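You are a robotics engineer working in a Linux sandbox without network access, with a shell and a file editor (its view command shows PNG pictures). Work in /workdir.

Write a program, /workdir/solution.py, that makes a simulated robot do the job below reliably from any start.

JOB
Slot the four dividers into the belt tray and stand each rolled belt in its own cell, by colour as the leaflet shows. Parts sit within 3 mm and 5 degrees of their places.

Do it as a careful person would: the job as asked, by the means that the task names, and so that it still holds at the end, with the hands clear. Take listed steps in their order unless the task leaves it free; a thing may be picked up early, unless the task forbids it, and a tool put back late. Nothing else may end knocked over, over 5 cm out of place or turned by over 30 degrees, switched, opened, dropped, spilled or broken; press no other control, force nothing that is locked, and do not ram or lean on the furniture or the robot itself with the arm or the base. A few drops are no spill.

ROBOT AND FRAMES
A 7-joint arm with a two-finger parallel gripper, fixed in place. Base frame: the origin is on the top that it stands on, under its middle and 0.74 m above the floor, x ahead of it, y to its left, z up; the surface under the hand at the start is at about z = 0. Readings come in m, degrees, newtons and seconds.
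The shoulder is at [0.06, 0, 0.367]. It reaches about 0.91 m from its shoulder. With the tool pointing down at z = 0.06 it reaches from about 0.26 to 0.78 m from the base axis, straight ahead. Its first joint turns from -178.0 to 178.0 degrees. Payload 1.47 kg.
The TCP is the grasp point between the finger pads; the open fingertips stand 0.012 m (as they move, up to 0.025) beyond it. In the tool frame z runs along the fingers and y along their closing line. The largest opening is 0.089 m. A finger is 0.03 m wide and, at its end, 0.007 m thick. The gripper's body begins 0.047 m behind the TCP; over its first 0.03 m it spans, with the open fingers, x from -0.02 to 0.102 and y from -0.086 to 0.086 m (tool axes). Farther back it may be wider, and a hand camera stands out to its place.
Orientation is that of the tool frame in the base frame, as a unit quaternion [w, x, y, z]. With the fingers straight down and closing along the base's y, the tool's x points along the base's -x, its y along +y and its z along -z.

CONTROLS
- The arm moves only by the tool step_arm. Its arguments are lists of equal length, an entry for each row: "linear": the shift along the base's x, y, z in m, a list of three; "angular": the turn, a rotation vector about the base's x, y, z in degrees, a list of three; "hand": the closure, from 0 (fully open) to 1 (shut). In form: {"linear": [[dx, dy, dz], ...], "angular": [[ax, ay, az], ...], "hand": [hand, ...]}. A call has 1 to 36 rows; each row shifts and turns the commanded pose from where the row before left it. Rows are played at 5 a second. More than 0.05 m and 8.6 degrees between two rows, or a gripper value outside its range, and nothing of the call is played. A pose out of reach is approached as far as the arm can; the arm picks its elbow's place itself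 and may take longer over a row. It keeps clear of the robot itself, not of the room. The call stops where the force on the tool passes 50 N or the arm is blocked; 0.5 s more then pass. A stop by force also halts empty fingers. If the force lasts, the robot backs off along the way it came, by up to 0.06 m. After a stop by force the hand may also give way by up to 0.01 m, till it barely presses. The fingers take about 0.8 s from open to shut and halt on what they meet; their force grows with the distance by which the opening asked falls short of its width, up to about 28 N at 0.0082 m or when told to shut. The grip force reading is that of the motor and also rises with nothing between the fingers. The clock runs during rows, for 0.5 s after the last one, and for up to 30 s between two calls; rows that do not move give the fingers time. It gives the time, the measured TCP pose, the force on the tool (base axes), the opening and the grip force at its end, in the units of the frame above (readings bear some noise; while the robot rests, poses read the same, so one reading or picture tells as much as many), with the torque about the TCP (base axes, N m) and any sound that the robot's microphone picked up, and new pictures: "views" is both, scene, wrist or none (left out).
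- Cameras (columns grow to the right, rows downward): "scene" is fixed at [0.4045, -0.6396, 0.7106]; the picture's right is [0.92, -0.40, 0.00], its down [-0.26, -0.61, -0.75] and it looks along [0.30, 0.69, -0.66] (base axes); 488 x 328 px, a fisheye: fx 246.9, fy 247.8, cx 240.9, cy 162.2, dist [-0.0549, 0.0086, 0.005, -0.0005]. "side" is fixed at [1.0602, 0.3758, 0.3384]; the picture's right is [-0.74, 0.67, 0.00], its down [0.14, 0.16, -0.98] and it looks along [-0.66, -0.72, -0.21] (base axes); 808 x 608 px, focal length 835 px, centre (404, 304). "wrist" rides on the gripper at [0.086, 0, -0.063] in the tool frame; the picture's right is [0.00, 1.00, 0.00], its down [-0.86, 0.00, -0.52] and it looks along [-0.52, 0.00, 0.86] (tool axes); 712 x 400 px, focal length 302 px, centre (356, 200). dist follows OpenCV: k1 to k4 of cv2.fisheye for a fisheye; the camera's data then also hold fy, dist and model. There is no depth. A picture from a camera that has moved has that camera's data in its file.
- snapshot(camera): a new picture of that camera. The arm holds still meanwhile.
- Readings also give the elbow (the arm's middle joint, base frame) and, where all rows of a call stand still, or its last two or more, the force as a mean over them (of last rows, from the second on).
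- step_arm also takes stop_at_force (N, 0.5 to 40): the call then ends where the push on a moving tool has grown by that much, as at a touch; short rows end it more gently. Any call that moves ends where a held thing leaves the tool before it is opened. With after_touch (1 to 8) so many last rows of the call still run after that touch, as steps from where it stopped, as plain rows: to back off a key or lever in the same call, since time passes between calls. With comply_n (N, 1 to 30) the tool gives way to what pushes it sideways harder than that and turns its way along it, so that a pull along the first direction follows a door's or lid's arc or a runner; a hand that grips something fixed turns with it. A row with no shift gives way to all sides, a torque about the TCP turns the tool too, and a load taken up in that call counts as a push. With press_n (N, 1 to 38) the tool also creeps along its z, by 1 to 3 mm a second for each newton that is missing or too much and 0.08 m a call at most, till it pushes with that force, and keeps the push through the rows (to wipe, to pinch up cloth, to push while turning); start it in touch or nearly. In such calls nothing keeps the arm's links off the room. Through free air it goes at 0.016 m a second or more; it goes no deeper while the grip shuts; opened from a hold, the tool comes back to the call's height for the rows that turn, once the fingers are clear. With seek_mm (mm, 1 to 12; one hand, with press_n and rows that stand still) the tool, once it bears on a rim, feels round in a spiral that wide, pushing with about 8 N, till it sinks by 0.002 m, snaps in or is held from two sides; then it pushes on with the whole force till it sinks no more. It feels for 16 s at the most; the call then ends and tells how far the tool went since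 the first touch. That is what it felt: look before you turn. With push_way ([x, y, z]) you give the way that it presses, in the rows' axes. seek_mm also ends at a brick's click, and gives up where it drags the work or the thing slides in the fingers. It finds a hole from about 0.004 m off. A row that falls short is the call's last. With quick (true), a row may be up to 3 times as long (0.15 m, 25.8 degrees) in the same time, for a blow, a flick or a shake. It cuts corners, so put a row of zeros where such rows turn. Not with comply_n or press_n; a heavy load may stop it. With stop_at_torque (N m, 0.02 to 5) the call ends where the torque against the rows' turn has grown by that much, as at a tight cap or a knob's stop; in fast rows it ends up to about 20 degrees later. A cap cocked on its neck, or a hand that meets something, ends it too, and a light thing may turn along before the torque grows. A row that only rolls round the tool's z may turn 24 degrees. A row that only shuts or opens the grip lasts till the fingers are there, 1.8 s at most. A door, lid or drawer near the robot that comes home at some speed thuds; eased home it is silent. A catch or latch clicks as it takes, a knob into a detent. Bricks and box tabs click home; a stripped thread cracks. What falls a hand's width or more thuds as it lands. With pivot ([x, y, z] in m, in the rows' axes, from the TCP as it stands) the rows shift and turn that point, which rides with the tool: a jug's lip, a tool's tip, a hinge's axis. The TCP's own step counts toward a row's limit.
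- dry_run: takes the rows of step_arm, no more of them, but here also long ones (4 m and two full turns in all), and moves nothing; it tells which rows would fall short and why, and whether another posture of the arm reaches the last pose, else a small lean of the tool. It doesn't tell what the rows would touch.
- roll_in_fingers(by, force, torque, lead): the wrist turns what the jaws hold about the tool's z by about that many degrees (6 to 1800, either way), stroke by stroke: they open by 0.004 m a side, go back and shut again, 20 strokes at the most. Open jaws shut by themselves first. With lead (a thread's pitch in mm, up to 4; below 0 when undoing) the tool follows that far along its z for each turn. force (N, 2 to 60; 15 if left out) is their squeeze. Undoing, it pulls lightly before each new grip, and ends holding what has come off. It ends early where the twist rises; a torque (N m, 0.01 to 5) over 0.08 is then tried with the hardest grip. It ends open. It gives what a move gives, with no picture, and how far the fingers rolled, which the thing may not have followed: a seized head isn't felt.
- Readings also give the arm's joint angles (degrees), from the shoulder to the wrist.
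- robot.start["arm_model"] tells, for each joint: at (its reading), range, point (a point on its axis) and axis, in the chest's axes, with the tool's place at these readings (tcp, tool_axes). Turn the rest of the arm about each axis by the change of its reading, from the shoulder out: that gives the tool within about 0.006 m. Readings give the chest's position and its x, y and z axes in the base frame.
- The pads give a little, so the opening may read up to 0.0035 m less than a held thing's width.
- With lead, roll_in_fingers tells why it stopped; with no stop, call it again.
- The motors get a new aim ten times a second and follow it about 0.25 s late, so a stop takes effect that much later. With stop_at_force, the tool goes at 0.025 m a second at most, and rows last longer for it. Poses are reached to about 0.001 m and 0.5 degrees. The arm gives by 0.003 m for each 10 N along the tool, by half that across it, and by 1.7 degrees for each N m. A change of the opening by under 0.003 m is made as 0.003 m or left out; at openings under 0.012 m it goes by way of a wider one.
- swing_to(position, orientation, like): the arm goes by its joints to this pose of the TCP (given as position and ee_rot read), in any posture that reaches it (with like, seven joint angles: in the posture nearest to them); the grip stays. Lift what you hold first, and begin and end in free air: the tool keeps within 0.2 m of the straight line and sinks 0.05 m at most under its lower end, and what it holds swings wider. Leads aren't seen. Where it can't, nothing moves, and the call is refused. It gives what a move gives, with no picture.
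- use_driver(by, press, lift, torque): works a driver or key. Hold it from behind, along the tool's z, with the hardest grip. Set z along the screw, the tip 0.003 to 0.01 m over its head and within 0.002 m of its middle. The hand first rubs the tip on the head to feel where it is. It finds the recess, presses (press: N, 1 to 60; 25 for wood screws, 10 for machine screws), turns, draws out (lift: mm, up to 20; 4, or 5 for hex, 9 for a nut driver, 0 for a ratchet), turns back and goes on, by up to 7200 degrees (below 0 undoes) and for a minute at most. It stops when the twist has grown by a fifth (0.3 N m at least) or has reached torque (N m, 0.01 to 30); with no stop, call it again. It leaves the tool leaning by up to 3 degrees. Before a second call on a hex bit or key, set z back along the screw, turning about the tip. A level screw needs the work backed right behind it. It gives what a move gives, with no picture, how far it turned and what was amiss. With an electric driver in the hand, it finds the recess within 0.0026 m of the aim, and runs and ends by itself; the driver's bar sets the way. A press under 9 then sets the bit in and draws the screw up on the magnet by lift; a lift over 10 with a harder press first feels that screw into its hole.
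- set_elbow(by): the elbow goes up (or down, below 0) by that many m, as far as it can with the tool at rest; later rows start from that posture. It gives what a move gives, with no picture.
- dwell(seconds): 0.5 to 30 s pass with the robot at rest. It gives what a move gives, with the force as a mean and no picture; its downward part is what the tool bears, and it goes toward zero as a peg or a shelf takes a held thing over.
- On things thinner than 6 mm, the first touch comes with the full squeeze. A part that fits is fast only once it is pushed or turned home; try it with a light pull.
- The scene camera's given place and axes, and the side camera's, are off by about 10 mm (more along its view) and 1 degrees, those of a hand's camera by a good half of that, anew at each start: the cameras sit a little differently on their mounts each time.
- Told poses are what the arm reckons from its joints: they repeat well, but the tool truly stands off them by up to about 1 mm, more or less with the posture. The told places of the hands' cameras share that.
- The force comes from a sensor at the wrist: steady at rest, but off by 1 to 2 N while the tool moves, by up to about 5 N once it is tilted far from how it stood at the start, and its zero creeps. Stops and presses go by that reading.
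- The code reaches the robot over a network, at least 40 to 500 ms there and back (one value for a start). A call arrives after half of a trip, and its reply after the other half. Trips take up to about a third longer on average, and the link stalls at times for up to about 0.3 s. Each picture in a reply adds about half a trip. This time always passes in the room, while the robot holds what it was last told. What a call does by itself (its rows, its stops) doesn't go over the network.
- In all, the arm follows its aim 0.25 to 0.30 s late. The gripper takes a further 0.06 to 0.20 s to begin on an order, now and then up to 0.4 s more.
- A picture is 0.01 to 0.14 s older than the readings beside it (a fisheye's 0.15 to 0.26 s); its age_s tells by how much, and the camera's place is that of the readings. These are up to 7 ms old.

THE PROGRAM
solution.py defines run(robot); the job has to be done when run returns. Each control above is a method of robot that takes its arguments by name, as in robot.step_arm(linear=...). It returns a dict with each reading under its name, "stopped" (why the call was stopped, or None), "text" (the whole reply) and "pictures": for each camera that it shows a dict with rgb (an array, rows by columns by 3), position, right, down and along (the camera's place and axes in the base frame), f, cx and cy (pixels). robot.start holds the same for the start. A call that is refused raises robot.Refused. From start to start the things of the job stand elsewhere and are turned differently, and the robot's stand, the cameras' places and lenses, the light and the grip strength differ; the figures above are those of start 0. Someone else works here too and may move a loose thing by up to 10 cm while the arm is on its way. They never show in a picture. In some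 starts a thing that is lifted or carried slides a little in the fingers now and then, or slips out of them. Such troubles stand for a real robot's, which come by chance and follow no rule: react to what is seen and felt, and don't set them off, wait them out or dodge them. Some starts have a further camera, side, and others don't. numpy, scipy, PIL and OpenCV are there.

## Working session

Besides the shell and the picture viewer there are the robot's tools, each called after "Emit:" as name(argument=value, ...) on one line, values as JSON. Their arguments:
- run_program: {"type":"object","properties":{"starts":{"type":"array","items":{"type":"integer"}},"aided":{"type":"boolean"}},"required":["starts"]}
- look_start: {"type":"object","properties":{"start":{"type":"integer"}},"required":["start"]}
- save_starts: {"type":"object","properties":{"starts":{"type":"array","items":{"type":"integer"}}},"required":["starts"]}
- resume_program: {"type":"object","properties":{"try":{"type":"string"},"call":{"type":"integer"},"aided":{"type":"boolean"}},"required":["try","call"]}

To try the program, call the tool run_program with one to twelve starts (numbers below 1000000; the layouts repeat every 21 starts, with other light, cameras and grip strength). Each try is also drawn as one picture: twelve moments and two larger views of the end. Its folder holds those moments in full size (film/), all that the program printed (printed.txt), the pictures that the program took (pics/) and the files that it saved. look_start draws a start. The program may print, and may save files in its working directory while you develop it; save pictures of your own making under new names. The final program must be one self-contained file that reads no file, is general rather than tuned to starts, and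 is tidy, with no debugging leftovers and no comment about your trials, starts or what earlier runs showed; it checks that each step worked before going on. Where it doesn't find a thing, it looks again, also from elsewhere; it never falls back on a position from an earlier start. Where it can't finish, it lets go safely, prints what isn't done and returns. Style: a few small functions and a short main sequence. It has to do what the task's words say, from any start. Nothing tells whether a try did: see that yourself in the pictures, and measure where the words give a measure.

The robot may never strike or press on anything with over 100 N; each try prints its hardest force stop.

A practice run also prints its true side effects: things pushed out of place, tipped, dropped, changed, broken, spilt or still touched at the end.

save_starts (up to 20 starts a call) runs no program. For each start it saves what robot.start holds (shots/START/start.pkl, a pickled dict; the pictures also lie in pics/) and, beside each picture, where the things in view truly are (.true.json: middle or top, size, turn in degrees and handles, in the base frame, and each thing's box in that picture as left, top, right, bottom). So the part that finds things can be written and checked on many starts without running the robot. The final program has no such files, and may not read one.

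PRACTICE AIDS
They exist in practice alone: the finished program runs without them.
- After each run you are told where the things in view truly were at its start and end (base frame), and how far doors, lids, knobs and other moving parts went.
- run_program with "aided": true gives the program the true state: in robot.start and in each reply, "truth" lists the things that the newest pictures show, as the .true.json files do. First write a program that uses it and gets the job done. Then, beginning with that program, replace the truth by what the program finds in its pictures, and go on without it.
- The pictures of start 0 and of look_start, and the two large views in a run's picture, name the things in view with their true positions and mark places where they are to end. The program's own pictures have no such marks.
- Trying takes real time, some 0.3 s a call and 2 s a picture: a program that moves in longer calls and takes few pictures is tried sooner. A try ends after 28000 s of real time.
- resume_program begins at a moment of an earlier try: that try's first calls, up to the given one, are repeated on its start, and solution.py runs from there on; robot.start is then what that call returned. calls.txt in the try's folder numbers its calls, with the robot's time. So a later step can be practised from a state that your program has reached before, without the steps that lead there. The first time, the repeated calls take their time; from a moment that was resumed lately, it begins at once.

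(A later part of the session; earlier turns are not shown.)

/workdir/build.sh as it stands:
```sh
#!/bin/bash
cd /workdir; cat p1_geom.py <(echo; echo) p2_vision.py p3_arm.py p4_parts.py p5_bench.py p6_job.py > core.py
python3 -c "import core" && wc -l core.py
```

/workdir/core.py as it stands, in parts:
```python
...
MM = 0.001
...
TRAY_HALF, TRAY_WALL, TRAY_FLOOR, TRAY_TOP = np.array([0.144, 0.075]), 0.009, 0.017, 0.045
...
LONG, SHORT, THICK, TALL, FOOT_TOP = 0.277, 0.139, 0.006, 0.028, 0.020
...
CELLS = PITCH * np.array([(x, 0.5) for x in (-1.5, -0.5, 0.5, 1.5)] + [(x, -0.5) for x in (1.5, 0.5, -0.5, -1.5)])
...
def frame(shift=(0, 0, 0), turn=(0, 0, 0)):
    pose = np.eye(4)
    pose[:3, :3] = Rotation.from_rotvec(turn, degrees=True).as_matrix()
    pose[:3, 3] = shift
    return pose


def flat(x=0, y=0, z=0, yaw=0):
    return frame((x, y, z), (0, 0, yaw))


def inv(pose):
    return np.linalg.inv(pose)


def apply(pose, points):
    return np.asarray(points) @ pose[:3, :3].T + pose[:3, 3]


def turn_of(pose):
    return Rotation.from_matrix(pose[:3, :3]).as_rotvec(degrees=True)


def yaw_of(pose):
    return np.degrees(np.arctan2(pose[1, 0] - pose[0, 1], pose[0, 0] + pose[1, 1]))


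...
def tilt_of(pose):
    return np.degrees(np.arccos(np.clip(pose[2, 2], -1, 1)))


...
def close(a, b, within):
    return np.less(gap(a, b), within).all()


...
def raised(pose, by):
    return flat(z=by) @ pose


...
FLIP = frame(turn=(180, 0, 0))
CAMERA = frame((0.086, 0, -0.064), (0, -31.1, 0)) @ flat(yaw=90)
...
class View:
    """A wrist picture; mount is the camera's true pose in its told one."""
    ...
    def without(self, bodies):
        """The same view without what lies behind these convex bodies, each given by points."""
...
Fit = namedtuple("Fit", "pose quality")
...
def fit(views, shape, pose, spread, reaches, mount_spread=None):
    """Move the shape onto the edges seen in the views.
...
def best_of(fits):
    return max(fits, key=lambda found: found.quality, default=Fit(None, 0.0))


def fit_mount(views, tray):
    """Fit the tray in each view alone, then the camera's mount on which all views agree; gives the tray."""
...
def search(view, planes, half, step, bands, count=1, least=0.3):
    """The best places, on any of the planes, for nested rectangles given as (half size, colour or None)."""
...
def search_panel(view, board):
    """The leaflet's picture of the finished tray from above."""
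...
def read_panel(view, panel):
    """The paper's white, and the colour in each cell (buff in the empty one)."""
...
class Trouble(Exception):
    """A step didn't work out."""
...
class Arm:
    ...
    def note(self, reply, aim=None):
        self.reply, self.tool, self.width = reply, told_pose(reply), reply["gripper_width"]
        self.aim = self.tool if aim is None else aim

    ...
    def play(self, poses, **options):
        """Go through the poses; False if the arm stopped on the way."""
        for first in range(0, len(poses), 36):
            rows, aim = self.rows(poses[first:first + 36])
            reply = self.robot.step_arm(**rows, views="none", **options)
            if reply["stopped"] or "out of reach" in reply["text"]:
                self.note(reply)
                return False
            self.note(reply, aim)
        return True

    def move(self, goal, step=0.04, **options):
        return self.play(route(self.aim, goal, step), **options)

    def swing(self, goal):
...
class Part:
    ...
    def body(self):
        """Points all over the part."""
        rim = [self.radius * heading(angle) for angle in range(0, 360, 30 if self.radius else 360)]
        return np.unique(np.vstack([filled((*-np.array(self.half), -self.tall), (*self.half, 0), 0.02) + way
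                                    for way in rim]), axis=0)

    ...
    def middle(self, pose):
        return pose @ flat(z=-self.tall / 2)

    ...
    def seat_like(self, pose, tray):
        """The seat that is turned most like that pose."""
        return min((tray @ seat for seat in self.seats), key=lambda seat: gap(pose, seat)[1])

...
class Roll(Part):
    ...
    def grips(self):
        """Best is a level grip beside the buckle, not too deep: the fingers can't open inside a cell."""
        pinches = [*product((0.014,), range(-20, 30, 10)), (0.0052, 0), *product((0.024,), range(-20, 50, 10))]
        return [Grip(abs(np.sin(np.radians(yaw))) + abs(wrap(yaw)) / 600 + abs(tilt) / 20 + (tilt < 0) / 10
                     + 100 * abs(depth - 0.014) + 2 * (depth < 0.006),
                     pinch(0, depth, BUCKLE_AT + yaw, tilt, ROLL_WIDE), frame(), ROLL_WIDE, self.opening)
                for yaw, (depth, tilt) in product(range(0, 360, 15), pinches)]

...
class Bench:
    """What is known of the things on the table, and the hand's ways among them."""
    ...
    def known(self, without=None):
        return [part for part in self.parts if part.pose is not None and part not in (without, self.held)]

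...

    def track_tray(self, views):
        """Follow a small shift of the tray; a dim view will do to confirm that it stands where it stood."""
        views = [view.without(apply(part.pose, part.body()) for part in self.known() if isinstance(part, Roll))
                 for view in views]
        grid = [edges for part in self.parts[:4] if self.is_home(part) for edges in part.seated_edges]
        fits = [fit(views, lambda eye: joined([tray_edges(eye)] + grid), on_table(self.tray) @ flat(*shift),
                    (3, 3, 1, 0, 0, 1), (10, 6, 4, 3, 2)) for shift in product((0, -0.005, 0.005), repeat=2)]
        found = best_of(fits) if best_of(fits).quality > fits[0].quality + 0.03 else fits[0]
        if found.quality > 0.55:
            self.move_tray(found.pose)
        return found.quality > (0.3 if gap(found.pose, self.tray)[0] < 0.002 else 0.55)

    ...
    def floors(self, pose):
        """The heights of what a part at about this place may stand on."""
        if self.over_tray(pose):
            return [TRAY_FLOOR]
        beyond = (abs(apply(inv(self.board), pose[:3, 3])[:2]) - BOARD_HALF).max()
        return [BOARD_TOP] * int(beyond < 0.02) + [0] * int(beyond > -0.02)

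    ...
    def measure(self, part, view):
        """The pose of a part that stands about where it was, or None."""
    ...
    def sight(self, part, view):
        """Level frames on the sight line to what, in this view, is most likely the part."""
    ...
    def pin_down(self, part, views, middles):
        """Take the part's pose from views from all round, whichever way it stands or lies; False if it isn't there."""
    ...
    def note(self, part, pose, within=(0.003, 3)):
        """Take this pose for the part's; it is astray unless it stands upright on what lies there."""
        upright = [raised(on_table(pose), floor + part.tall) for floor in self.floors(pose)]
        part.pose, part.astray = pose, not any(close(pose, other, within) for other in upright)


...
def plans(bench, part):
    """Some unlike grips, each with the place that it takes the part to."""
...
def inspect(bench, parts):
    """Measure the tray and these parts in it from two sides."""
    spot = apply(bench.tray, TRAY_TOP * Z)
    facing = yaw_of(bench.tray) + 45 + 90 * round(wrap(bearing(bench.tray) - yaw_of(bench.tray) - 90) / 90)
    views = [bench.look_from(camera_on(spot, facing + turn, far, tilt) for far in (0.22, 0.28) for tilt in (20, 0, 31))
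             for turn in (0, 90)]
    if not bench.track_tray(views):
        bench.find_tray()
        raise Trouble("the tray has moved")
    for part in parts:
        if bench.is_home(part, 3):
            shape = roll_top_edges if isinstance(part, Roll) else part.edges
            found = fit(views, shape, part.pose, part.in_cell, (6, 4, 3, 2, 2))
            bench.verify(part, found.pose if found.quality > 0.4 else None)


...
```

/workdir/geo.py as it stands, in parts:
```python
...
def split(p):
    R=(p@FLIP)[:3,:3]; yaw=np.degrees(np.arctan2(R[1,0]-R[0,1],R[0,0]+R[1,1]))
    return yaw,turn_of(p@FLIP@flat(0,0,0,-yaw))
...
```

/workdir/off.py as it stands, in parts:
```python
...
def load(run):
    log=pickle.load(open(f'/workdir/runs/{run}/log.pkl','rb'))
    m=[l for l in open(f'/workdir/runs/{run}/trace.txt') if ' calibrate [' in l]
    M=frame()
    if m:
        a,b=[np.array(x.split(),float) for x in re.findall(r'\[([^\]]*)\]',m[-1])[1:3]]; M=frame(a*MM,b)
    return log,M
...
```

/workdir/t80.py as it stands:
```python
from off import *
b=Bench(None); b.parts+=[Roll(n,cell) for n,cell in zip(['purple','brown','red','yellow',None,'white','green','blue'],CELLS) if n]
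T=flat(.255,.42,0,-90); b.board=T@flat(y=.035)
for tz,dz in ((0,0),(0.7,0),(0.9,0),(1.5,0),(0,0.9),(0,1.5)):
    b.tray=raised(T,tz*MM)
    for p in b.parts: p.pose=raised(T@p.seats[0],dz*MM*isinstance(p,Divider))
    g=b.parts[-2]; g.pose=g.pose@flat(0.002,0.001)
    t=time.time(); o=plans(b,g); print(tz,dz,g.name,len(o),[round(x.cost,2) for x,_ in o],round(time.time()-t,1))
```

View /workdir/v/s670.png

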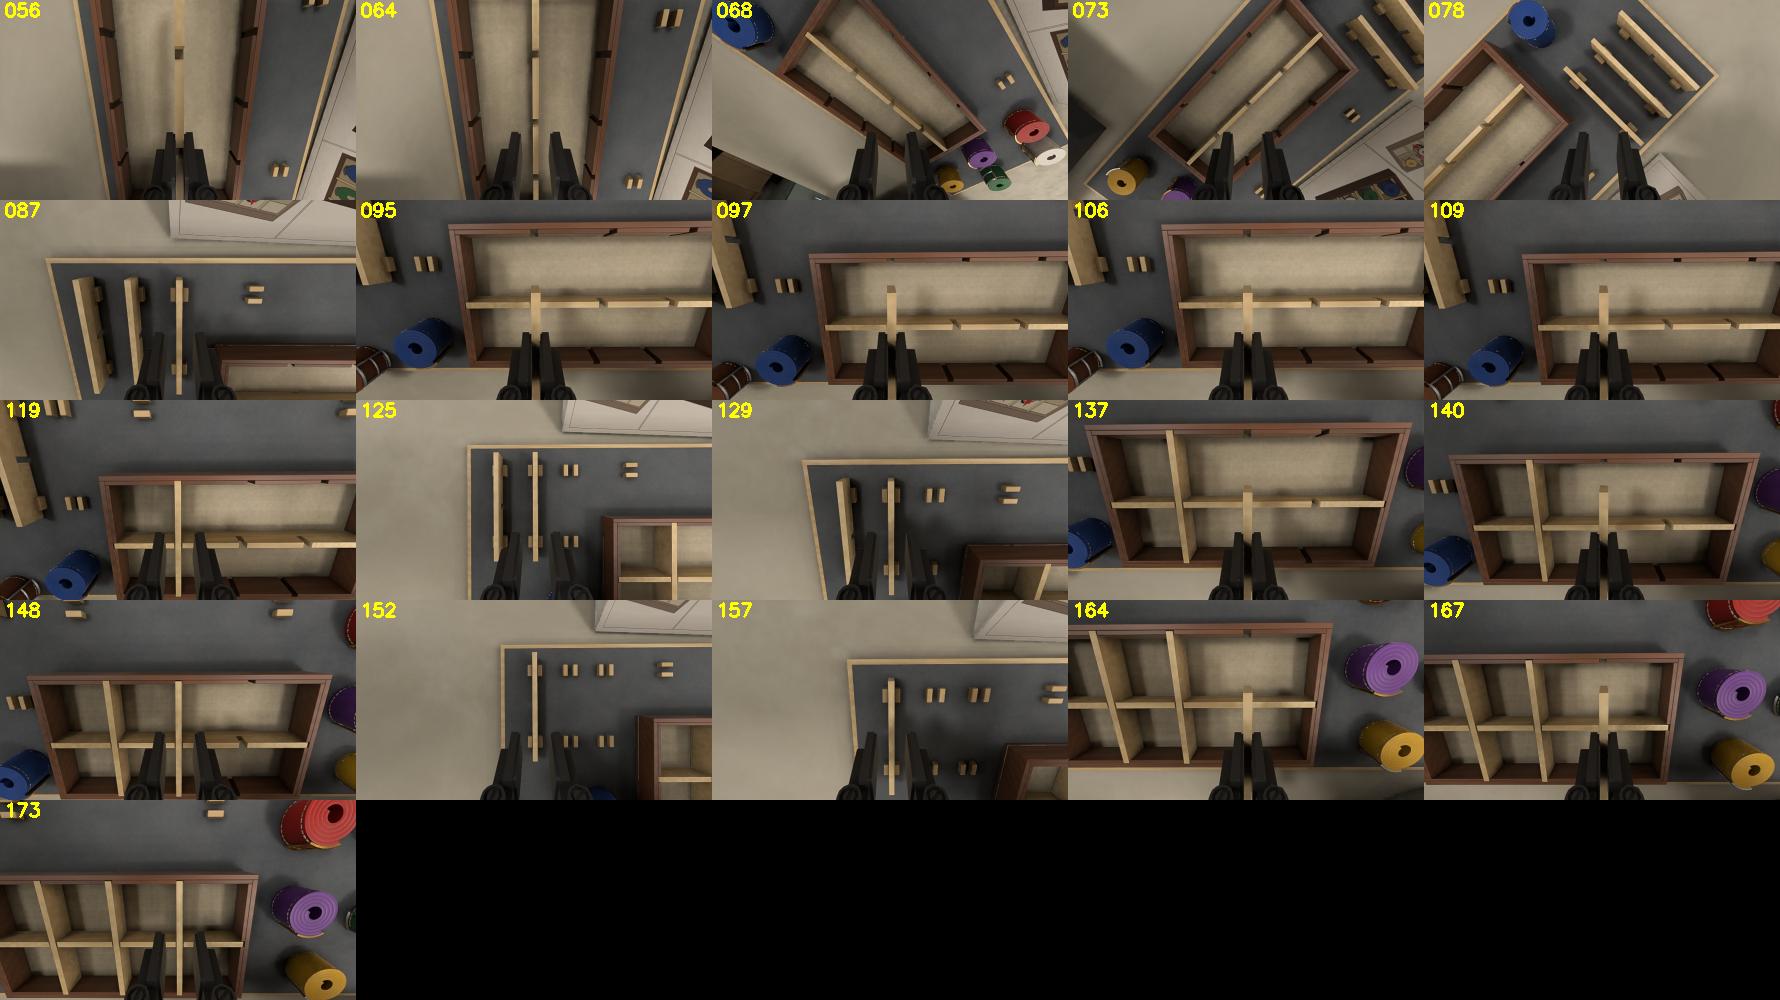

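```bash
cd /workdir && sed -i 's/((0,0),(0.7,0),(0.9,0),(1.5,0),(0,0.9),(0,1.5))/((0,0),(0.7,0.7),(0.9,0.9),(1.5,1.5),(2.5,2.5))/' t80.py && OMP_NUM_THREADS=1 python3 t80.py
python3 - <<'E'
import glob,cv2,numpy as np,re
fs=sorted(glob.glob('/workdir/runs/033_start670/pics/*_wrist.png'))
sel=[f for f in fs if 176<=int(f.split('/')[-1][:3])<=324]
ims=[]
for f in sel[:30]:
    im=cv2.resize(cv2.imread(f),(356,200),interpolation=cv2.INTER_AREA); cv2.putText(im,f.split('/')[-1][:3],(4,16),0,0.6,(0,255,255),2); ims.append(im)
while len(ims)%5: ims.append(0*ims[0])
cv2.imwrite('/workdir/v/s670.png',np.vstack([np.hstack(ims[i:i+5]) for i in range(0,len(ims),5)]))
E
```

```text
0 0 green belt 4 [np.float64(2.88), np.float64(3.18), np.float64(3.43), np.float64(3.63)] 0.7
0.7 0.7 green belt 4 [np.float64(2.88), np.float64(3.18), np.float64(3.43), np.float64(3.63)] 0.7
0.9 0.9 green belt 0 [] 1.0
1.5 1.5 green belt 0 [] 0.9
2.5 2.5 green belt 0 [] 1.0
```

View /workdir/v/s670.png

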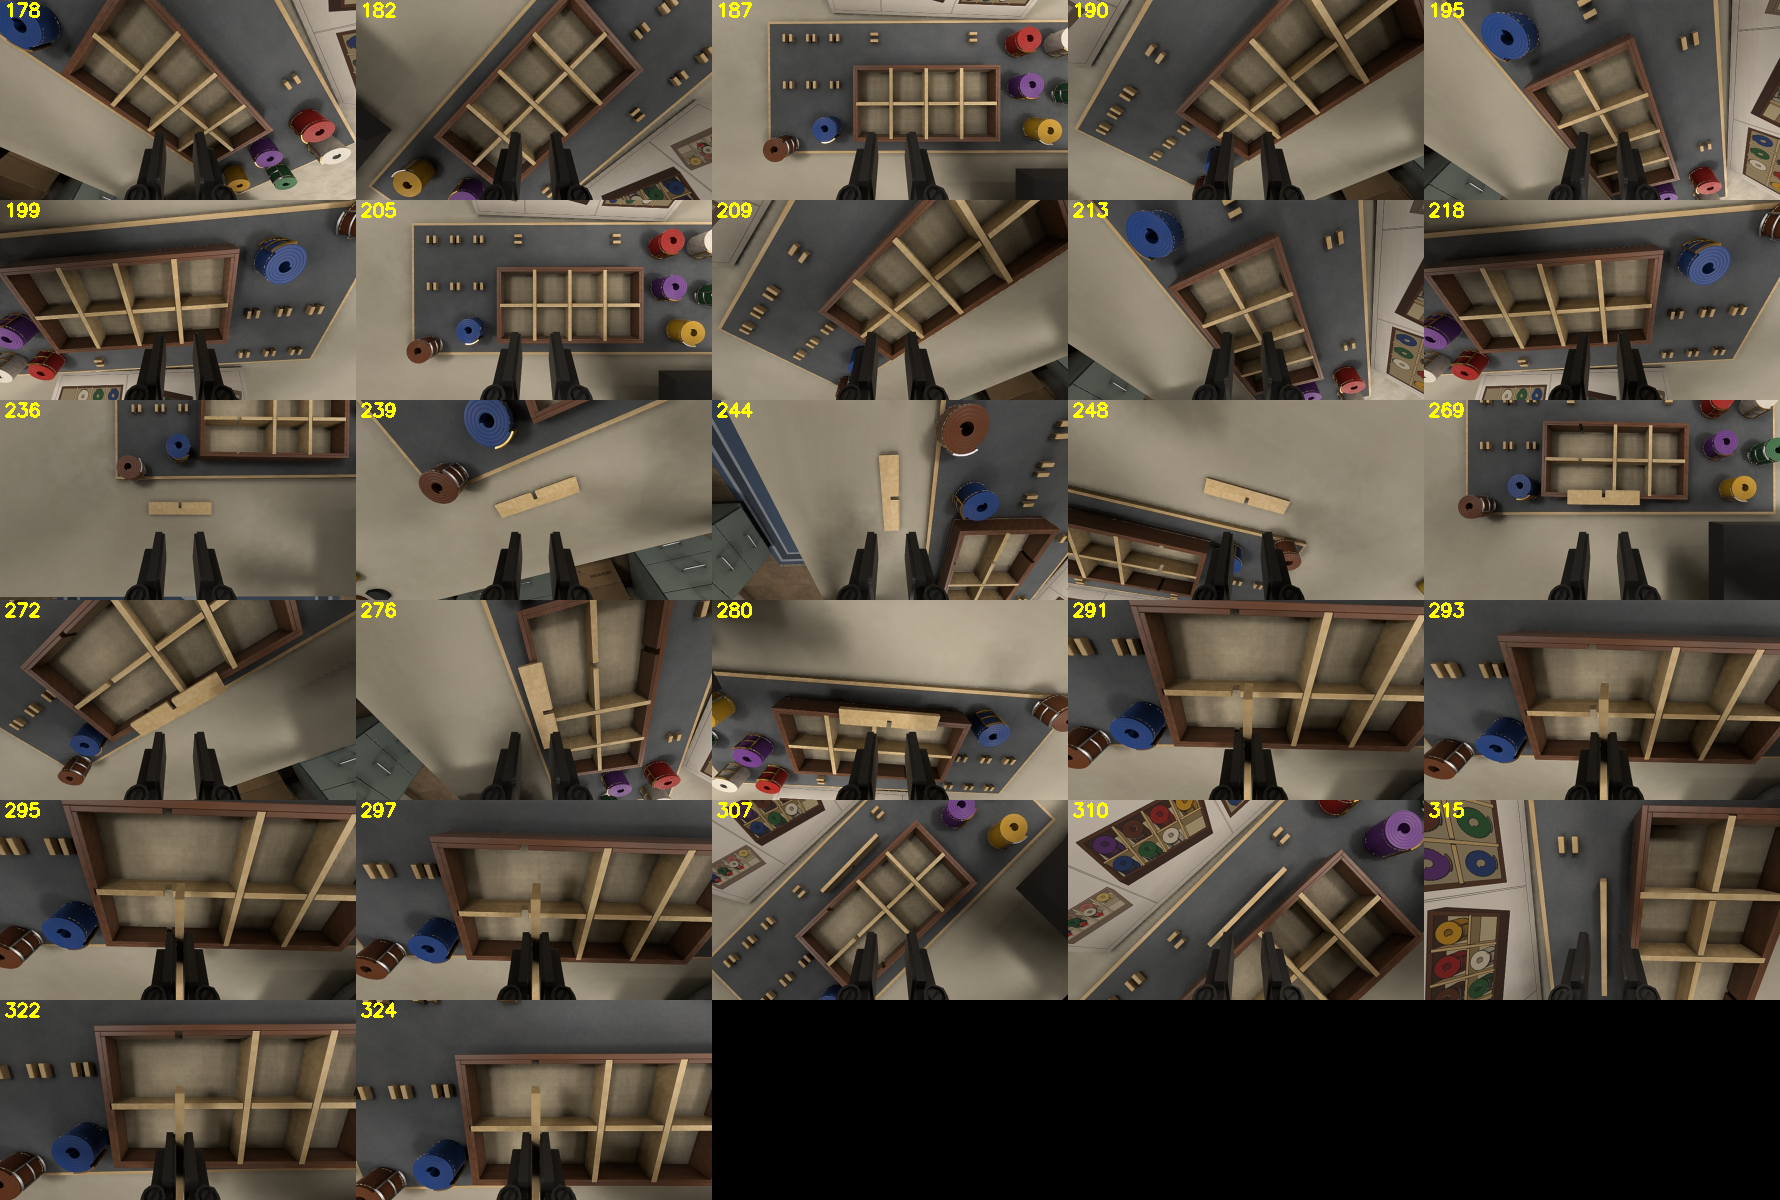

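```bash
cd /workdir && cmp solution.py core_029.py && echo "solution = core_029" && python3 - <<'E'
import cv2,numpy as np
P='/workdir/runs/033_start670/pics/%03d_wrist.png'
def c(n,x,y,w=240,h=180):
    im=cv2.resize(cv2.imread(P%n)[y:y+h,x:x+w],None,fx=2.5,fy=2.5,interpolation=cv2.INTER_CUBIC); cv2.putText(im,str(n),(4,20),0,0.8,(0,255,255),2); return im
cv2.imwrite('/workdir/v/s670.png',np.vstack([np.hstack([c(178,130,30),c(182,400,30),c(195,220,110)]),np.hstack([c(199,250,90,240,180),c(199,250,170),c(119,200,130)])]))
E
sed -n '110,121p;176,184p' runs/033_start670/calls.txt | cut -c1-200
```

```text
solution = core_029
110 205.3 s dry_run
111 207.8 s step_arm
112 208.8 s step_arm
113 210.0 s step_arm
114 210.9 s step_arm
115 212.9 s step_arm
116 214.2 s step_arm
117 216.6 s step_arm
118 220.1 s step_arm
119 221.8 s step_arm
120 223.3 s step_arm
121 224.2 s step_arm
176 330.9 s step_arm
177 331.1 s dry_run
178 335.0 s step_arm
179 335.9 s step_arm
180 337.1 s step_arm
181 338.3 s set_elbow
182 338.6 s dry_run
183 342.5 s step_arm
184 343.4 s step_arm
```

View /workdir/v/s670.png

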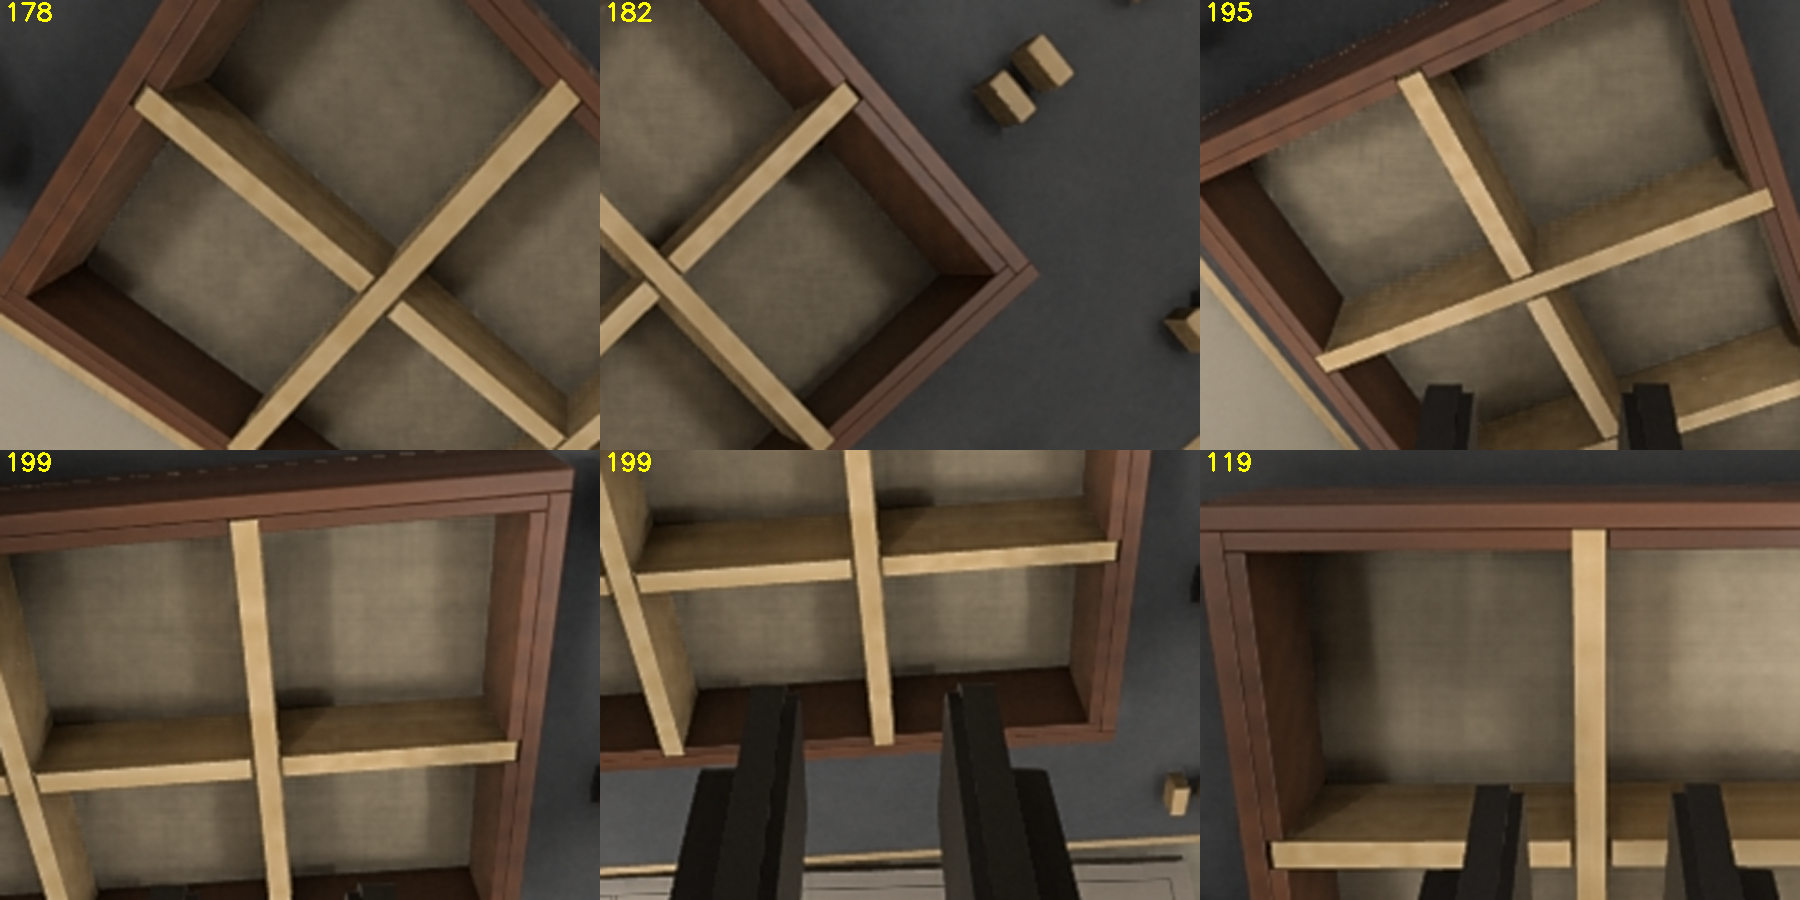

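```bash
cd /workdir && cat >> off.py <<'E'
import json
def reply_of(run,n,width=0.022):
    p=json.load(open(f'/workdir/runs/{run}/pics/{n:03d}_wrist.json')); p['rgb']=np.array(Image.open(f'/workdir/runs/{run}/pics/{n:03d}_wrist.png').convert('RGB'))
    R=Rotation.from_matrix(np.column_stack([p[k] for k in('right','down','along')])).as_matrix()@CAMERA[:3,:3].T
    return dict(pictures={'wrist':p},position=np.array(p['position'])-R@CAMERA[:3,3],gripper_width=width)
def full_bench():
    b=Bench(None); b.parts+=[Roll(n,cell) for n,cell in zip(['purple','brown','red','yellow',None,'white','green','blue'],CELLS) if n]
    return b
E
cat > t81.py <<'E'
from off import *
run='033_start670'
T=flat(.255,.37,0,-90)
views=[View(reply_of(run,n,0.0888),frame()) for n in (12,16,21,26)]
f=fit_mount(views,T); M=inv(views[0].told)@views[0].pose; print(f.quality,f.pose[:3,3]*1000,yaw_of(f.pose),M[:3,3]*1000,turn_of(M))
pickle.dump((f.pose,M),open('v/c670.pkl','wb'))
b=full_bench(); b.tray=f.pose; b.board=T@flat(y=.035)
V=lambda n:View(reply_of(run,n),M)
def show(tag,p,f):
    d=inv(p.seat_like(f.pose,b.tray))@f.pose; print(tag,p.name,d[:3,3]*1000,turn_of(d),'q%.2f'%f.quality)
for p in b.parts[:2]: p.pose=b.tray@p.seats[0]
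for n,p in ((119,b.parts[1]),(148,b.parts[2]),(173,b.parts[3])):
    p.pose=b.tray@p.seats[0]; v=V(n); print(b.track_tray([v]),b.tray[:3,3]*1000); p.pose=b.measure(p,v); show(n,p,Fit(p.pose,0))
vs=[V(178),V(182)]; print(b.track_tray(vs),b.tray[:3,3]*1000)
for p in b.parts[:4]:
    show('was',p,Fit(p.pose,0)); show('inspect',p,fit(vs,p.edges,p.pose,p.in_cell,(6,4,3,2,2)))
p=b.parts[1]
for dz in (-1,-.5,0,.5,1,2):
  for s in p.seats: show(dz,p,fit(vs,p.edges,raised(b.tray@s,dz*MM),p.in_cell,(6,4,3,2,2)))
E
OMP_NUM_THREADS=1 python3 t81.py
```

```text
0.9069557652659375 [254.47 368.62   0.  ] -90.01155769210492 [-0.48 -8.   -1.71] [-0.03 -0.2   0.11]
True [254.78 369.29   0.48]
119 left short divider [-0.09  0.11 -0.48] [ 0.    0.   -0.01] q0.00
True [254.64 369.38   0.51]
148 middle short divider [-0.58  0.06 -0.51] [0.   0.   0.08] q0.00
True [254.96 369.5    0.22]
173 right short divider [-0.45  0.08 -0.22] [0.   0.   0.03] q0.00
True [254.12 369.56   0.18]
was long divider [ 0. -0.  0.] [ 0.  0. -0.] q0.00
inspect long divider [ 0.19 -0.11 -0.1 ] [-0.01 -0.08 -0.01] q0.76
was left short divider [-0.09  0.11 -0.48] [ 0.    0.   -0.01] q0.00
inspect left short divider [0.26 0.12 2.63] [ 0.02 -0.16 -0.05] q0.82
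was middle short divider [-0.58  0.06 -0.51] [0.   0.   0.08] q0.00
inspect middle short divider [-0.4   0.53  1.42] [-0.   -0.15  0.06] q0.80
was right short divider [-0.45  0.08 -0.22] [0.   0.   0.03] q0.00
inspect right short divider [-0.47  0.35  0.57] [-0.01  0.06 -0.04] q0.79
-1 left short divider [0.32 0.12 2.57] [ 0.02 -0.11 -0.04] q0.82
-1 left short divider [-0.32 -0.12  2.57] [-0.02  0.11 -0.04] q0.82
-0.5 left short divider [0.34 0.12 2.65] [ 0.02 -0.12 -0.04] q0.82
-0.5 left short divider [-0.34 -0.12  2.65] [-0.02  0.12 -0.04] q0.82
0 left short divider [0.34 0.12 2.71] [ 0.02 -0.11 -0.04] q0.82
0 left short divider [-0.34 -0.12  2.71] [-0.02  0.11 -0.04] q0.82
0.5 left short divider [0.34 0.11 2.79] [ 0.02 -0.09 -0.04] q0.82
0.5 left short divider [-0.34 -0.11  2.79] [-0.02  0.09 -0.04] q0.82
1 left short divider [0.34 0.11 2.86] [ 0.02 -0.09 -0.03] q0.82
1 left short divider [-0.34 -0.11  2.86] [-0.02  0.09 -0.03] q0.82
2 left short divider [0.33 0.11 3.  ] [ 0.01 -0.08 -0.03] q0.82
2 left short divider [-0.34 -0.11  2.99] [-0.01  0.08 -0.03] q0.82
```

```bash
cd /workdir && cat > t82.py <<'E'
from off import *
run='033_start670'
T,M=pickle.load(open('v/c670.pkl','rb'))
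V=lambda n:View(reply_of(run,n),M)
for n in (187,205,218,236,248,269,276,280,291,307):
    v=V(n); f=best_of(fit([v],tray_edges,T@flat(x,0),(4,4,1,0,0,2),(10,6,4,3,2)) for x in np.arange(-.02,.021,.005)); print(n,(inv(T)@f.pose)[:3,3]*1000,'%.1f q%.2f'%(yaw_of(inv(T)@f.pose),f.quality))
b=full_bench(); b.tray=T; b.board=T@flat(y=.035)
for p in b.parts[:4]: p.pose=T@p.seats[0]
def show(tag,p,f):
    d=inv(p.seat_like(f.pose,b.tray))@f.pose; print(tag,p.name,d[:3,3]*1000,turn_of(d),'q%.2f'%f.quality)
vs=[V(178),V(182)]; b.track_tray(vs)
for sp in ((2,2,2,0,0,0.3),(2,2,2,.3,.3,.3),(2,2,2,1,1,1)):
    ws=[]
    for v in vs:
        f=fit([v],tray_edges,b.tray,sp,(4,3,2,2)); d=inv(b.tray)@f.pose; print(sp,d[:3,3]*1000,turn_of(d),f.quality); w=copy(v); w.pose=b.tray@inv(f.pose)@v.pose; ws.append(w)
    for p in b.parts[:4]: show('  aligned',p,fit(ws,p.edges,p.pose,p.in_cell,(6,4,3,2,2)))
E
OMP_NUM_THREADS=1 python3 t82.py; grep -h "inspect" runs/032_start70*/trace.txt | python3 -c "
import sys,re,numpy as np,collections
D=collections.defaultdict(list)
for l in sys.stdin:
    m=re.search(r'inspect (.*?) \[(.*?)\] \[(.*?)\]',l)
    if m: D['roll' if 'belt' in m.group(1) else m.group(1)].append(np.array((m.group(2)+' '+m.group(3)).split(),float))
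np.set_printoptions(precision=2,suppress=True)
for k,v in D.items(): print(k,len(v),np.mean(v,0),np.std(v,0),np.abs(v).max(0))"
```

```text
187 [-0.24  0.76  0.2 ] -0.0 q0.85
205 [-0.41  0.76 -0.03] -0.1 q0.85
218 [-0.05  0.36  0.48] 0.1 q0.78
236 [-12.48   1.94   0.66] -1.3 q0.83
248 [-12.56   1.18   1.14] -1.2 q0.80
269 [-12.5    1.79   0.22] -1.4 q0.79
276 [-12.18   1.27  -0.14] -1.4 q0.64
280 [-12.24   1.22   0.41] -1.2 q0.69
291 [-12.36   0.81  -0.4 ] -1.4 q0.71
307 [-12.22   1.39   0.18] -1.3 q0.89
(2, 2, 2, 0, 0, 0.3) [0.51 0.43 0.12] [ 0.    0.   -0.04] 0.784994231811973
(2, 2, 2, 0, 0, 0.3) [-0.21  0.07 -0.4 ] [0.   0.   0.05] 0.8101414843293057
  aligned long divider [ 0.33 -0.21  0.53] [-0.01 -0.03 -0.03] q0.74
  aligned left short divider [0.1  0.35 0.54] [-0.   -0.05 -0.  ] q0.86
  aligned middle short divider [-0.49  0.35  0.36] [-0.03  0.2   0.02] q0.84
  aligned right short divider [-0.54  0.2   0.25] [-0.02  0.3   0.01] q0.81
(2, 2, 2, 0.3, 0.3, 0.3) [0.54 0.32 0.01] [-0.12 -0.1  -0.02] 0.8023530455593604
(2, 2, 2, 0.3, 0.3, 0.3) [-0.21  0.04 -0.26] [-0.12 -0.17  0.03] 0.8304558438759354
  aligned long divider [ 0.34 -0.28  0.44] [-0.01  0.05 -0.03] q0.73
  aligned left short divider [0.08 0.26 0.56] [ 0.01 -0.06  0.01] q0.86
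  aligned middle short divider [-0.51  0.27  0.38] [-0.02  0.14  0.  ] q0.85
  aligned right short divider [-0.56  0.2   0.25] [-0.02  0.19 -0.01] q0.82
(2, 2, 2, 1, 1, 1) [ 0.57  0.22 -0.08] [-0.34 -0.17 -0.05] 0.8122246442848856
(2, 2, 2, 1, 1, 1) [-0.23  0.01 -0.26] [-0.22 -0.2   0.03] 0.8331097015989309
  aligned long divider [ 0.26 -0.33  0.56] [-0.01  0.16 -0.01] q0.73
  aligned left short divider [0.   0.22 0.61] [ 0.01 -0.16  0.01] q0.86
  aligned middle short divider [-0.56  0.22  0.41] [-0.02  0.01 -0.  ] q0.85
  aligned right short divider [-0.59  0.15  0.22] [-0.02  0.06 -0.02] q0.82
long divider 19 [-0.26 -0.07  0.32  0.04 -0.02  0.02] [0.43 0.11 0.42 0.04 0.17 0.05] [0.87 0.24 1.48 0.1  0.34 0.09]
left short divider 13 [0.11 0.05 0.36 0.01 0.08 0.03] [0.2  0.11 0.31 0.02 0.12 0.06] [0.49 0.25 0.91 0.04 0.23 0.16]
middle short divider 13 [-0.07  0.15  0.33 -0.    0.1   0.  ] [0.18 0.26 0.27 0.02 0.08 0.04] [0.42 0.55 0.65 0.03 0.19 0.09]
right short divider 13 [ 0.06 -0.02  0.23 -0.    0.04 -0.11] [0.25 0.21 0.21 0.04 0.09 0.1 ] [0.48 0.32 0.66 0.08 0.15 0.29]
roll 49 [-0.29  0.1   0.03  0.06  0.19 -0.2 ] [0.53 0.39 0.31 0.19 0.19 1.24] [1.56 0.97 0.6  0.48 0.61 3.71]
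```

```bash
cd /workdir && cat > t83.py <<'E'
from off import *
import core
run='033_start670'
T,M=pickle.load(open('v/c670.pkl','rb'))
V=lambda n:View(reply_of(run,n),M)
b=full_bench(); b.tray=T@flat(-.0003,.0005); b.board=T@flat(y=.035)
for p in b.parts[:4]: p.pose=b.tray@p.seats[0]
v=V(32); v.width=0.0888; b.white,_=read_panel(v,search_panel(v,b.board).pose); print(b.white)
p=b.parts[1]
def show(tag,pose,q=0):
    d=inv(p.middle(p.seat_like(pose,b.tray)))@p.middle(pose); print(tag,d[:3,3]*1000,turn_of(d),'q%.2f'%q)
bo=core.best_of
def spy(fits):
    fits=list(fits)
    if sys._getframe(1).f_code.co_name=='anyhow' and spy.on:
        for f in fits[:1]+[f for f in fits if tilt_of(f.pose)<20][:1]+[f for f in fits if tilt_of(f.pose)>160][:1]: show('    twin',f.pose,f.quality)
    return bo(fits)
core.best_of=spy
for ns in ((187,190,195,199),(205,209,213,218)):
    p.pose,p.astray=raised(b.tray@p.seats[0],.0031),True
    vs=[V(n) for n in ns]; spy.on=0; m=b.sight(p,vs[0]); spy.on=1; print(b.pin_down(p,vs,m),p.astray); show('pinned',p.pose)
    for g,pl in plans(b,p)[:2]: print(g.cost,g.width,tilt_of(g.lean),turn_of(inv(b.tray)@pl))
E
OMP_NUM_THREADS=1 python3 t83.py
```

```text
[162.28 150.53 136.41]
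    twin [2.56 0.22 0.88] [178.86   0.02  -0.08] q0.84
    twin [2.59 0.22 0.89] [-1.08  0.03  0.04] q0.80
    twin [2.56 0.22 0.88] [178.86   0.02  -0.08] q0.84
    twin [2.56 0.22 0.88] [178.86   0.02  -0.07] q0.84
    twin [2.59 0.22 0.89] [-1.08  0.02  0.04] q0.80
    twin [2.56 0.22 0.88] [178.86   0.02  -0.07] q0.84
True True
pinned [2.56 0.22 0.88] [178.86   0.02  -0.07] q0.00
14.1815 0.006 17.999999999999986 [  0.   171.67  54.13]
14.1815 0.006 17.999999999999986 [  0.   171.67  54.13]
    twin [2.32 0.22 0.57] [178.52   0.1    0.02] q0.84
    twin [2.37 0.21 0.61] [-1.54  0.05  0.05] q0.80
    twin [2.32 0.22 0.57] [178.52   0.1    0.02] q0.84
    twin [2.32 0.22 0.57] [178.52   0.1    0.02] q0.84
    twin [2.38 0.21 0.61] [-1.54  0.04  0.05] q0.80
    twin [2.32 0.22 0.57] [178.52   0.1    0.02] q0.84
True True
pinned [2.32 0.22 0.57] [178.52   0.1    0.02] q0.00
14.1815 0.006 17.999999999999986 [  0.   171.67  54.13]
14.1815 0.006 17.999999999999986 [  0.   171.67  54.13]
```

```bash
cd /workdir && cat ed.py && python3 - <<'E'
def sub(f,a,b):
    s=open(f).read(); assert s.count(a)==1,(f,a,s.count(a)); open(f,'w').write(s.replace(a,b))
sub('p5_bench.py','''    def track_tray(self, views):
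        """Follow a small shift of the tray; a dim view will do to confirm that it stands where it stood."""
        views = [view.without(apply(part.pose, part.body()) for part in self.known() if isinstance(part, Roll))
                 for view in views]
''','''    def without_rolls(self, view):
        return view.without(apply(part.pose, part.body()) for part in self.known() if isinstance(part, Roll))

    def lined_up(self, view):
        """The view with the arm's small error taken out, as the tray in it shows."""
        found = fit([self.without_rolls(view)], tray_edges, self.tray, (2, 2, 2, 0.3, 0.3, 0.3), (4, 3, 2, 2))
        view = copy(view)
        view.pose = self.tray @ inv(found.pose) @ view.pose
        return view

    def track_tray(self, views):
        """Follow a small shift of the tray; a dim view will do to confirm that it stands where it stood."""
        views = [self.without_rolls(view) for view in views]
''')
sub('p5_bench.py','''            return [TRAY_FLOOR]
''','''            return [self.tray[2, 3] + TRAY_FLOOR]
''')
sub('p5_bench.py','''            return False
        self.note(part, found.pose)
        return True
''','''            return False
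        # Down in its grooves a short divider is the right way up, though the crossing looks like its notch.
        righted = found.pose @ flat(z=-part.tall) @ FLIP
        slotted = part in self.parts[1:4] and close(righted, part.seat_like(righted, self.tray), (0.008, 8))
        self.note(part, righted if slotted else found.pose)
        return True
''')
sub('p6_job.py','''        raise Trouble("the tray has moved")
''','''        raise Trouble("the tray has moved")
    views = [bench.lined_up(view) for view in views]
''')
sub('p4_parts.py','''        pinches = [*product((0.014,), range(-20, 30, 10)), (0.0052, 0), *product((0.024,), range(-20, 50, 10))]
''','''        pinches = [(0.004, 0), (0.0052, 0), *product([0.014], range(-20, 30, 10)), *product([0.024], range(-20, 50, 10))]
''')
E
./build.sh; awk 'length>120' core.py; OMP_NUM_THREADS=1 python3 t83.py | grep -v twin; OMP_NUM_THREADS=1 python3 t80.py; ls runs/*/log.pkl | tr '\n' ' ' | cut -c1-1500
```

```text
def sub(f,a,b):
    s=open(f).read(); assert s.count(a)==1,(f,a,s.count(a)); open(f,'w').write(s.replace(a,b))
def between(f,a,b,new):
    s=open(f).read(); assert s.count(a)==1,(f,a,s.count(a)); i=s.index(a); j=s.index(b,i+1) if b else len(s); open(f,'w').write(s[:i]+new+s[j:])
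1601 core.py
        pinches = [(0.004, 0), (0.0052, 0), *product([0.014], range(-20, 30, 10)), *product([0.024], range(-20, 50, 10))]
[162.28 150.53 136.41]
True False
pinned [2.56 0.22 0.88] [-1.14  0.05  0.01] q0.00
0.0 0.006 0.0 [ 0.  0. 90.]
1.0 0.006 0.0 [ -0.  -0. -90.]
True False
pinned [2.32 0.22 0.57] [-1.48 -0.01  0.06] q0.00
0.0 0.006 0.0 [ 0.  0. 90.]
1.0 0.006 0.0 [ -0.  -0. -90.]
0 0 green belt 4 [np.float64(2.88), np.float64(3.18), np.float64(3.43), np.float64(3.63)] 0.8
0.7 0.7 green belt 4 [np.float64(2.88), np.float64(3.18), np.float64(3.43), np.float64(3.63)] 0.8
0.9 0.9 green belt 4 [np.float64(3.0), np.float64(3.3), np.float64(3.55), np.float64(3.75)] 0.7
1.5 1.5 green belt 4 [np.float64(3.0), np.float64(3.3), np.float64(3.55), np.float64(3.75)] 0.8
2.5 2.5 green belt 0 [] 1.0
runs/004_start1/log.pkl runs/005_start1/log.pkl runs/006_start1/log.pkl runs/007_start2/log.pkl runs/007_start3/log.pkl runs/007_start4/log.pkl runs/007_start7/log.pkl runs/007_start8/log.pkl runs/007_start9/log.pkl runs/009_start1/log.pkl runs/011_start4/log.pkl runs/012_start11/log.pkl runs/012_start7/log.pkl runs/013_start9/log.pkl runs/014_start101/log.pkl runs/014_start102/log.pkl runs/014_start103/log.pkl runs/014_start104/log.pkl runs/015_start120/log.pkl runs/015_start121/log.pkl runs/015_start122/log.pkl runs/015_start123/log.pkl runs/015_start124/log.pkl runs/015_start125/log.pkl runs/015_start126/log.pkl runs/015_start129/log.pkl runs/015_start131/log.pkl runs/015_start135/log.pkl runs/015_start137/log.pkl runs/015_start147/log.pkl runs/018_start300/log.pkl runs/018_start301/log.pkl runs/018_start302/log.pkl runs/018_start303/log.pkl runs/018_start304/log.pkl runs/018_start305/log.pkl runs/018_start306/log.pkl runs/018_start307/log.pkl runs/018_start308/log.pkl runs/018_start311/log.pkl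 runs/019_start399/log.pkl runs/021_start399/log.pkl runs/022_start399/log.pkl runs/025_start525/log.pkl runs/029_start656/log.pkl runs/030_start656/log.pkl runs/031_start662/log.pkl runs/032_start700/log.pkl runs/032_start701/log.pkl runs/032_start702/log.pkl runs/032_start703/log.pkl runs/032_start704/log.pkl runs/032_start705/log.pkl 
```

```bash
cd /workdir && python3 - <<'E'
from ed import sub
sub('p4_parts.py','''        pinches = [(0.004, 0), (0.0052, 0), *product([0.014], range(-20, 30, 10)), *product([0.024], range(-20, 50, 10))]
''','''        pinches = [(0.004, 0), (0.0052, 0), *product((0.014,), range(-20, 30, 10)),
                   *product((0.024,), range(-20, 50, 10))]
''')
E
./build.sh; awk 'length>120' core.py; cat > t84.py <<'E'
from off import *
import collections
E=collections.defaultdict(list)
for s in range(700,706):
    run=f'032_start{s}'; log,M=load(run); L=open(f'runs/{run}/trace.txt').read().split('\n')
    for i,l in enumerate(L):
        if 'inspect long divider' not in l: continue
        n=int(l.split()[0]); count=sum(1 for k in L[i:i+11] if k.startswith(l[:10]) and 'inspect' in k)
        tl=[k for k in L[:i] if '  tray True' in k][-1]; n=int(tl.split()[0]); x,y,z,yaw=map(float,re.search(r'\[(\S+) (\S+) (\S+) y(\S+)',tl).groups())
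        ids=[j for j in range(n+1) if log[j][2].get('pictures')][-2:]
        b=full_bench(); b.tray=flat(x*MM,y*MM,z*MM,yaw); vs=[View(log[j][2],M) for j in ids]
        ts=[t for j in ids for t in log[j][2]['truth']]; tt=[t for t in ts if 'tray' in t['name']][-1]; TT=flat(*tt['centre'][:2],0,tt['yaw'])
        use=[]
        for p in b.parts[:count]:
            seat=b.tray@p.seats[0]; t=min(ts,key=lambda t:np.linalg.norm(t['centre']-p.middle(seat)[:3,3])+9*(p.name.split()[-2] not in t['name']))
            if np.linalg.norm(t['centre']-p.middle(seat)[:3,3])<0.006: p.pose=seat; use.append((p,t))
        ws=[b.lined_up(v) for v in vs]
        for p,t in use:
            roll=isinstance(p,Roll); true=inv(TT)@flat(*t['centre'][:2],0,t['yaw'])@(flat(-.002,.0008) if roll else frame())
            for tag,views in (('plain',vs),('lined',ws)):
                f=fit(views,roll_top_edges if roll else p.edges,p.pose,p.in_cell,(6,4,3,2,2)); q=inv(b.tray)@f.pose
                E[tag,'roll' if roll else 'long' if p.length==LONG else 'short'].append([*(q[:2,3]-true[:2,3])*1000,(q[2,3]-p.seats[0][2,3])*1000,tilt_of(q),f.quality])
for k in sorted(E,key=lambda k:k[::-1]): v=np.array(E[k]); print(k,len(v),v.mean(0),v.std(0),abs(v).max(0)[:4],v[:,4].min().round(2))
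E
OMP_NUM_THREADS=1 python3 t84.py
```

```text
1602 core.py
('lined', 'long') 19 [ 0.32 -0.05 -0.22  0.11  0.77] [0.33 0.3  0.3  0.08 0.07] [0.97 0.76 0.66 0.25] 0.61
('plain', 'long') 19 [ 0.38 -0.02  0.31  0.16  0.76] [0.5  0.26 0.4  0.13 0.06] [1.59 0.84 1.39 0.44] 0.59
('lined', 'roll') 49 [ 0.32  0.12 -0.44  0.34  0.88] [0.46 0.4  0.36 0.16 0.04] [1.17 0.9  1.15 0.82] 0.8
('plain', 'roll') 49 [0.24 0.05 0.08 0.28 0.88] [0.36 0.35 0.31 0.15 0.04] [0.97 0.75 0.62 0.63] 0.81
('lined', 'short') 39 [ 0.2  -0.15  0.17  0.1   0.83] [0.33 0.33 0.26 0.07 0.05] [0.82 0.95 0.66 0.27] 0.69
('plain', 'short') 39 [ 0.19 -0.13  0.34  0.12  0.83] [0.31 0.31 0.26 0.08 0.05] [0.96 1.01 0.84 0.35] 0.7
```

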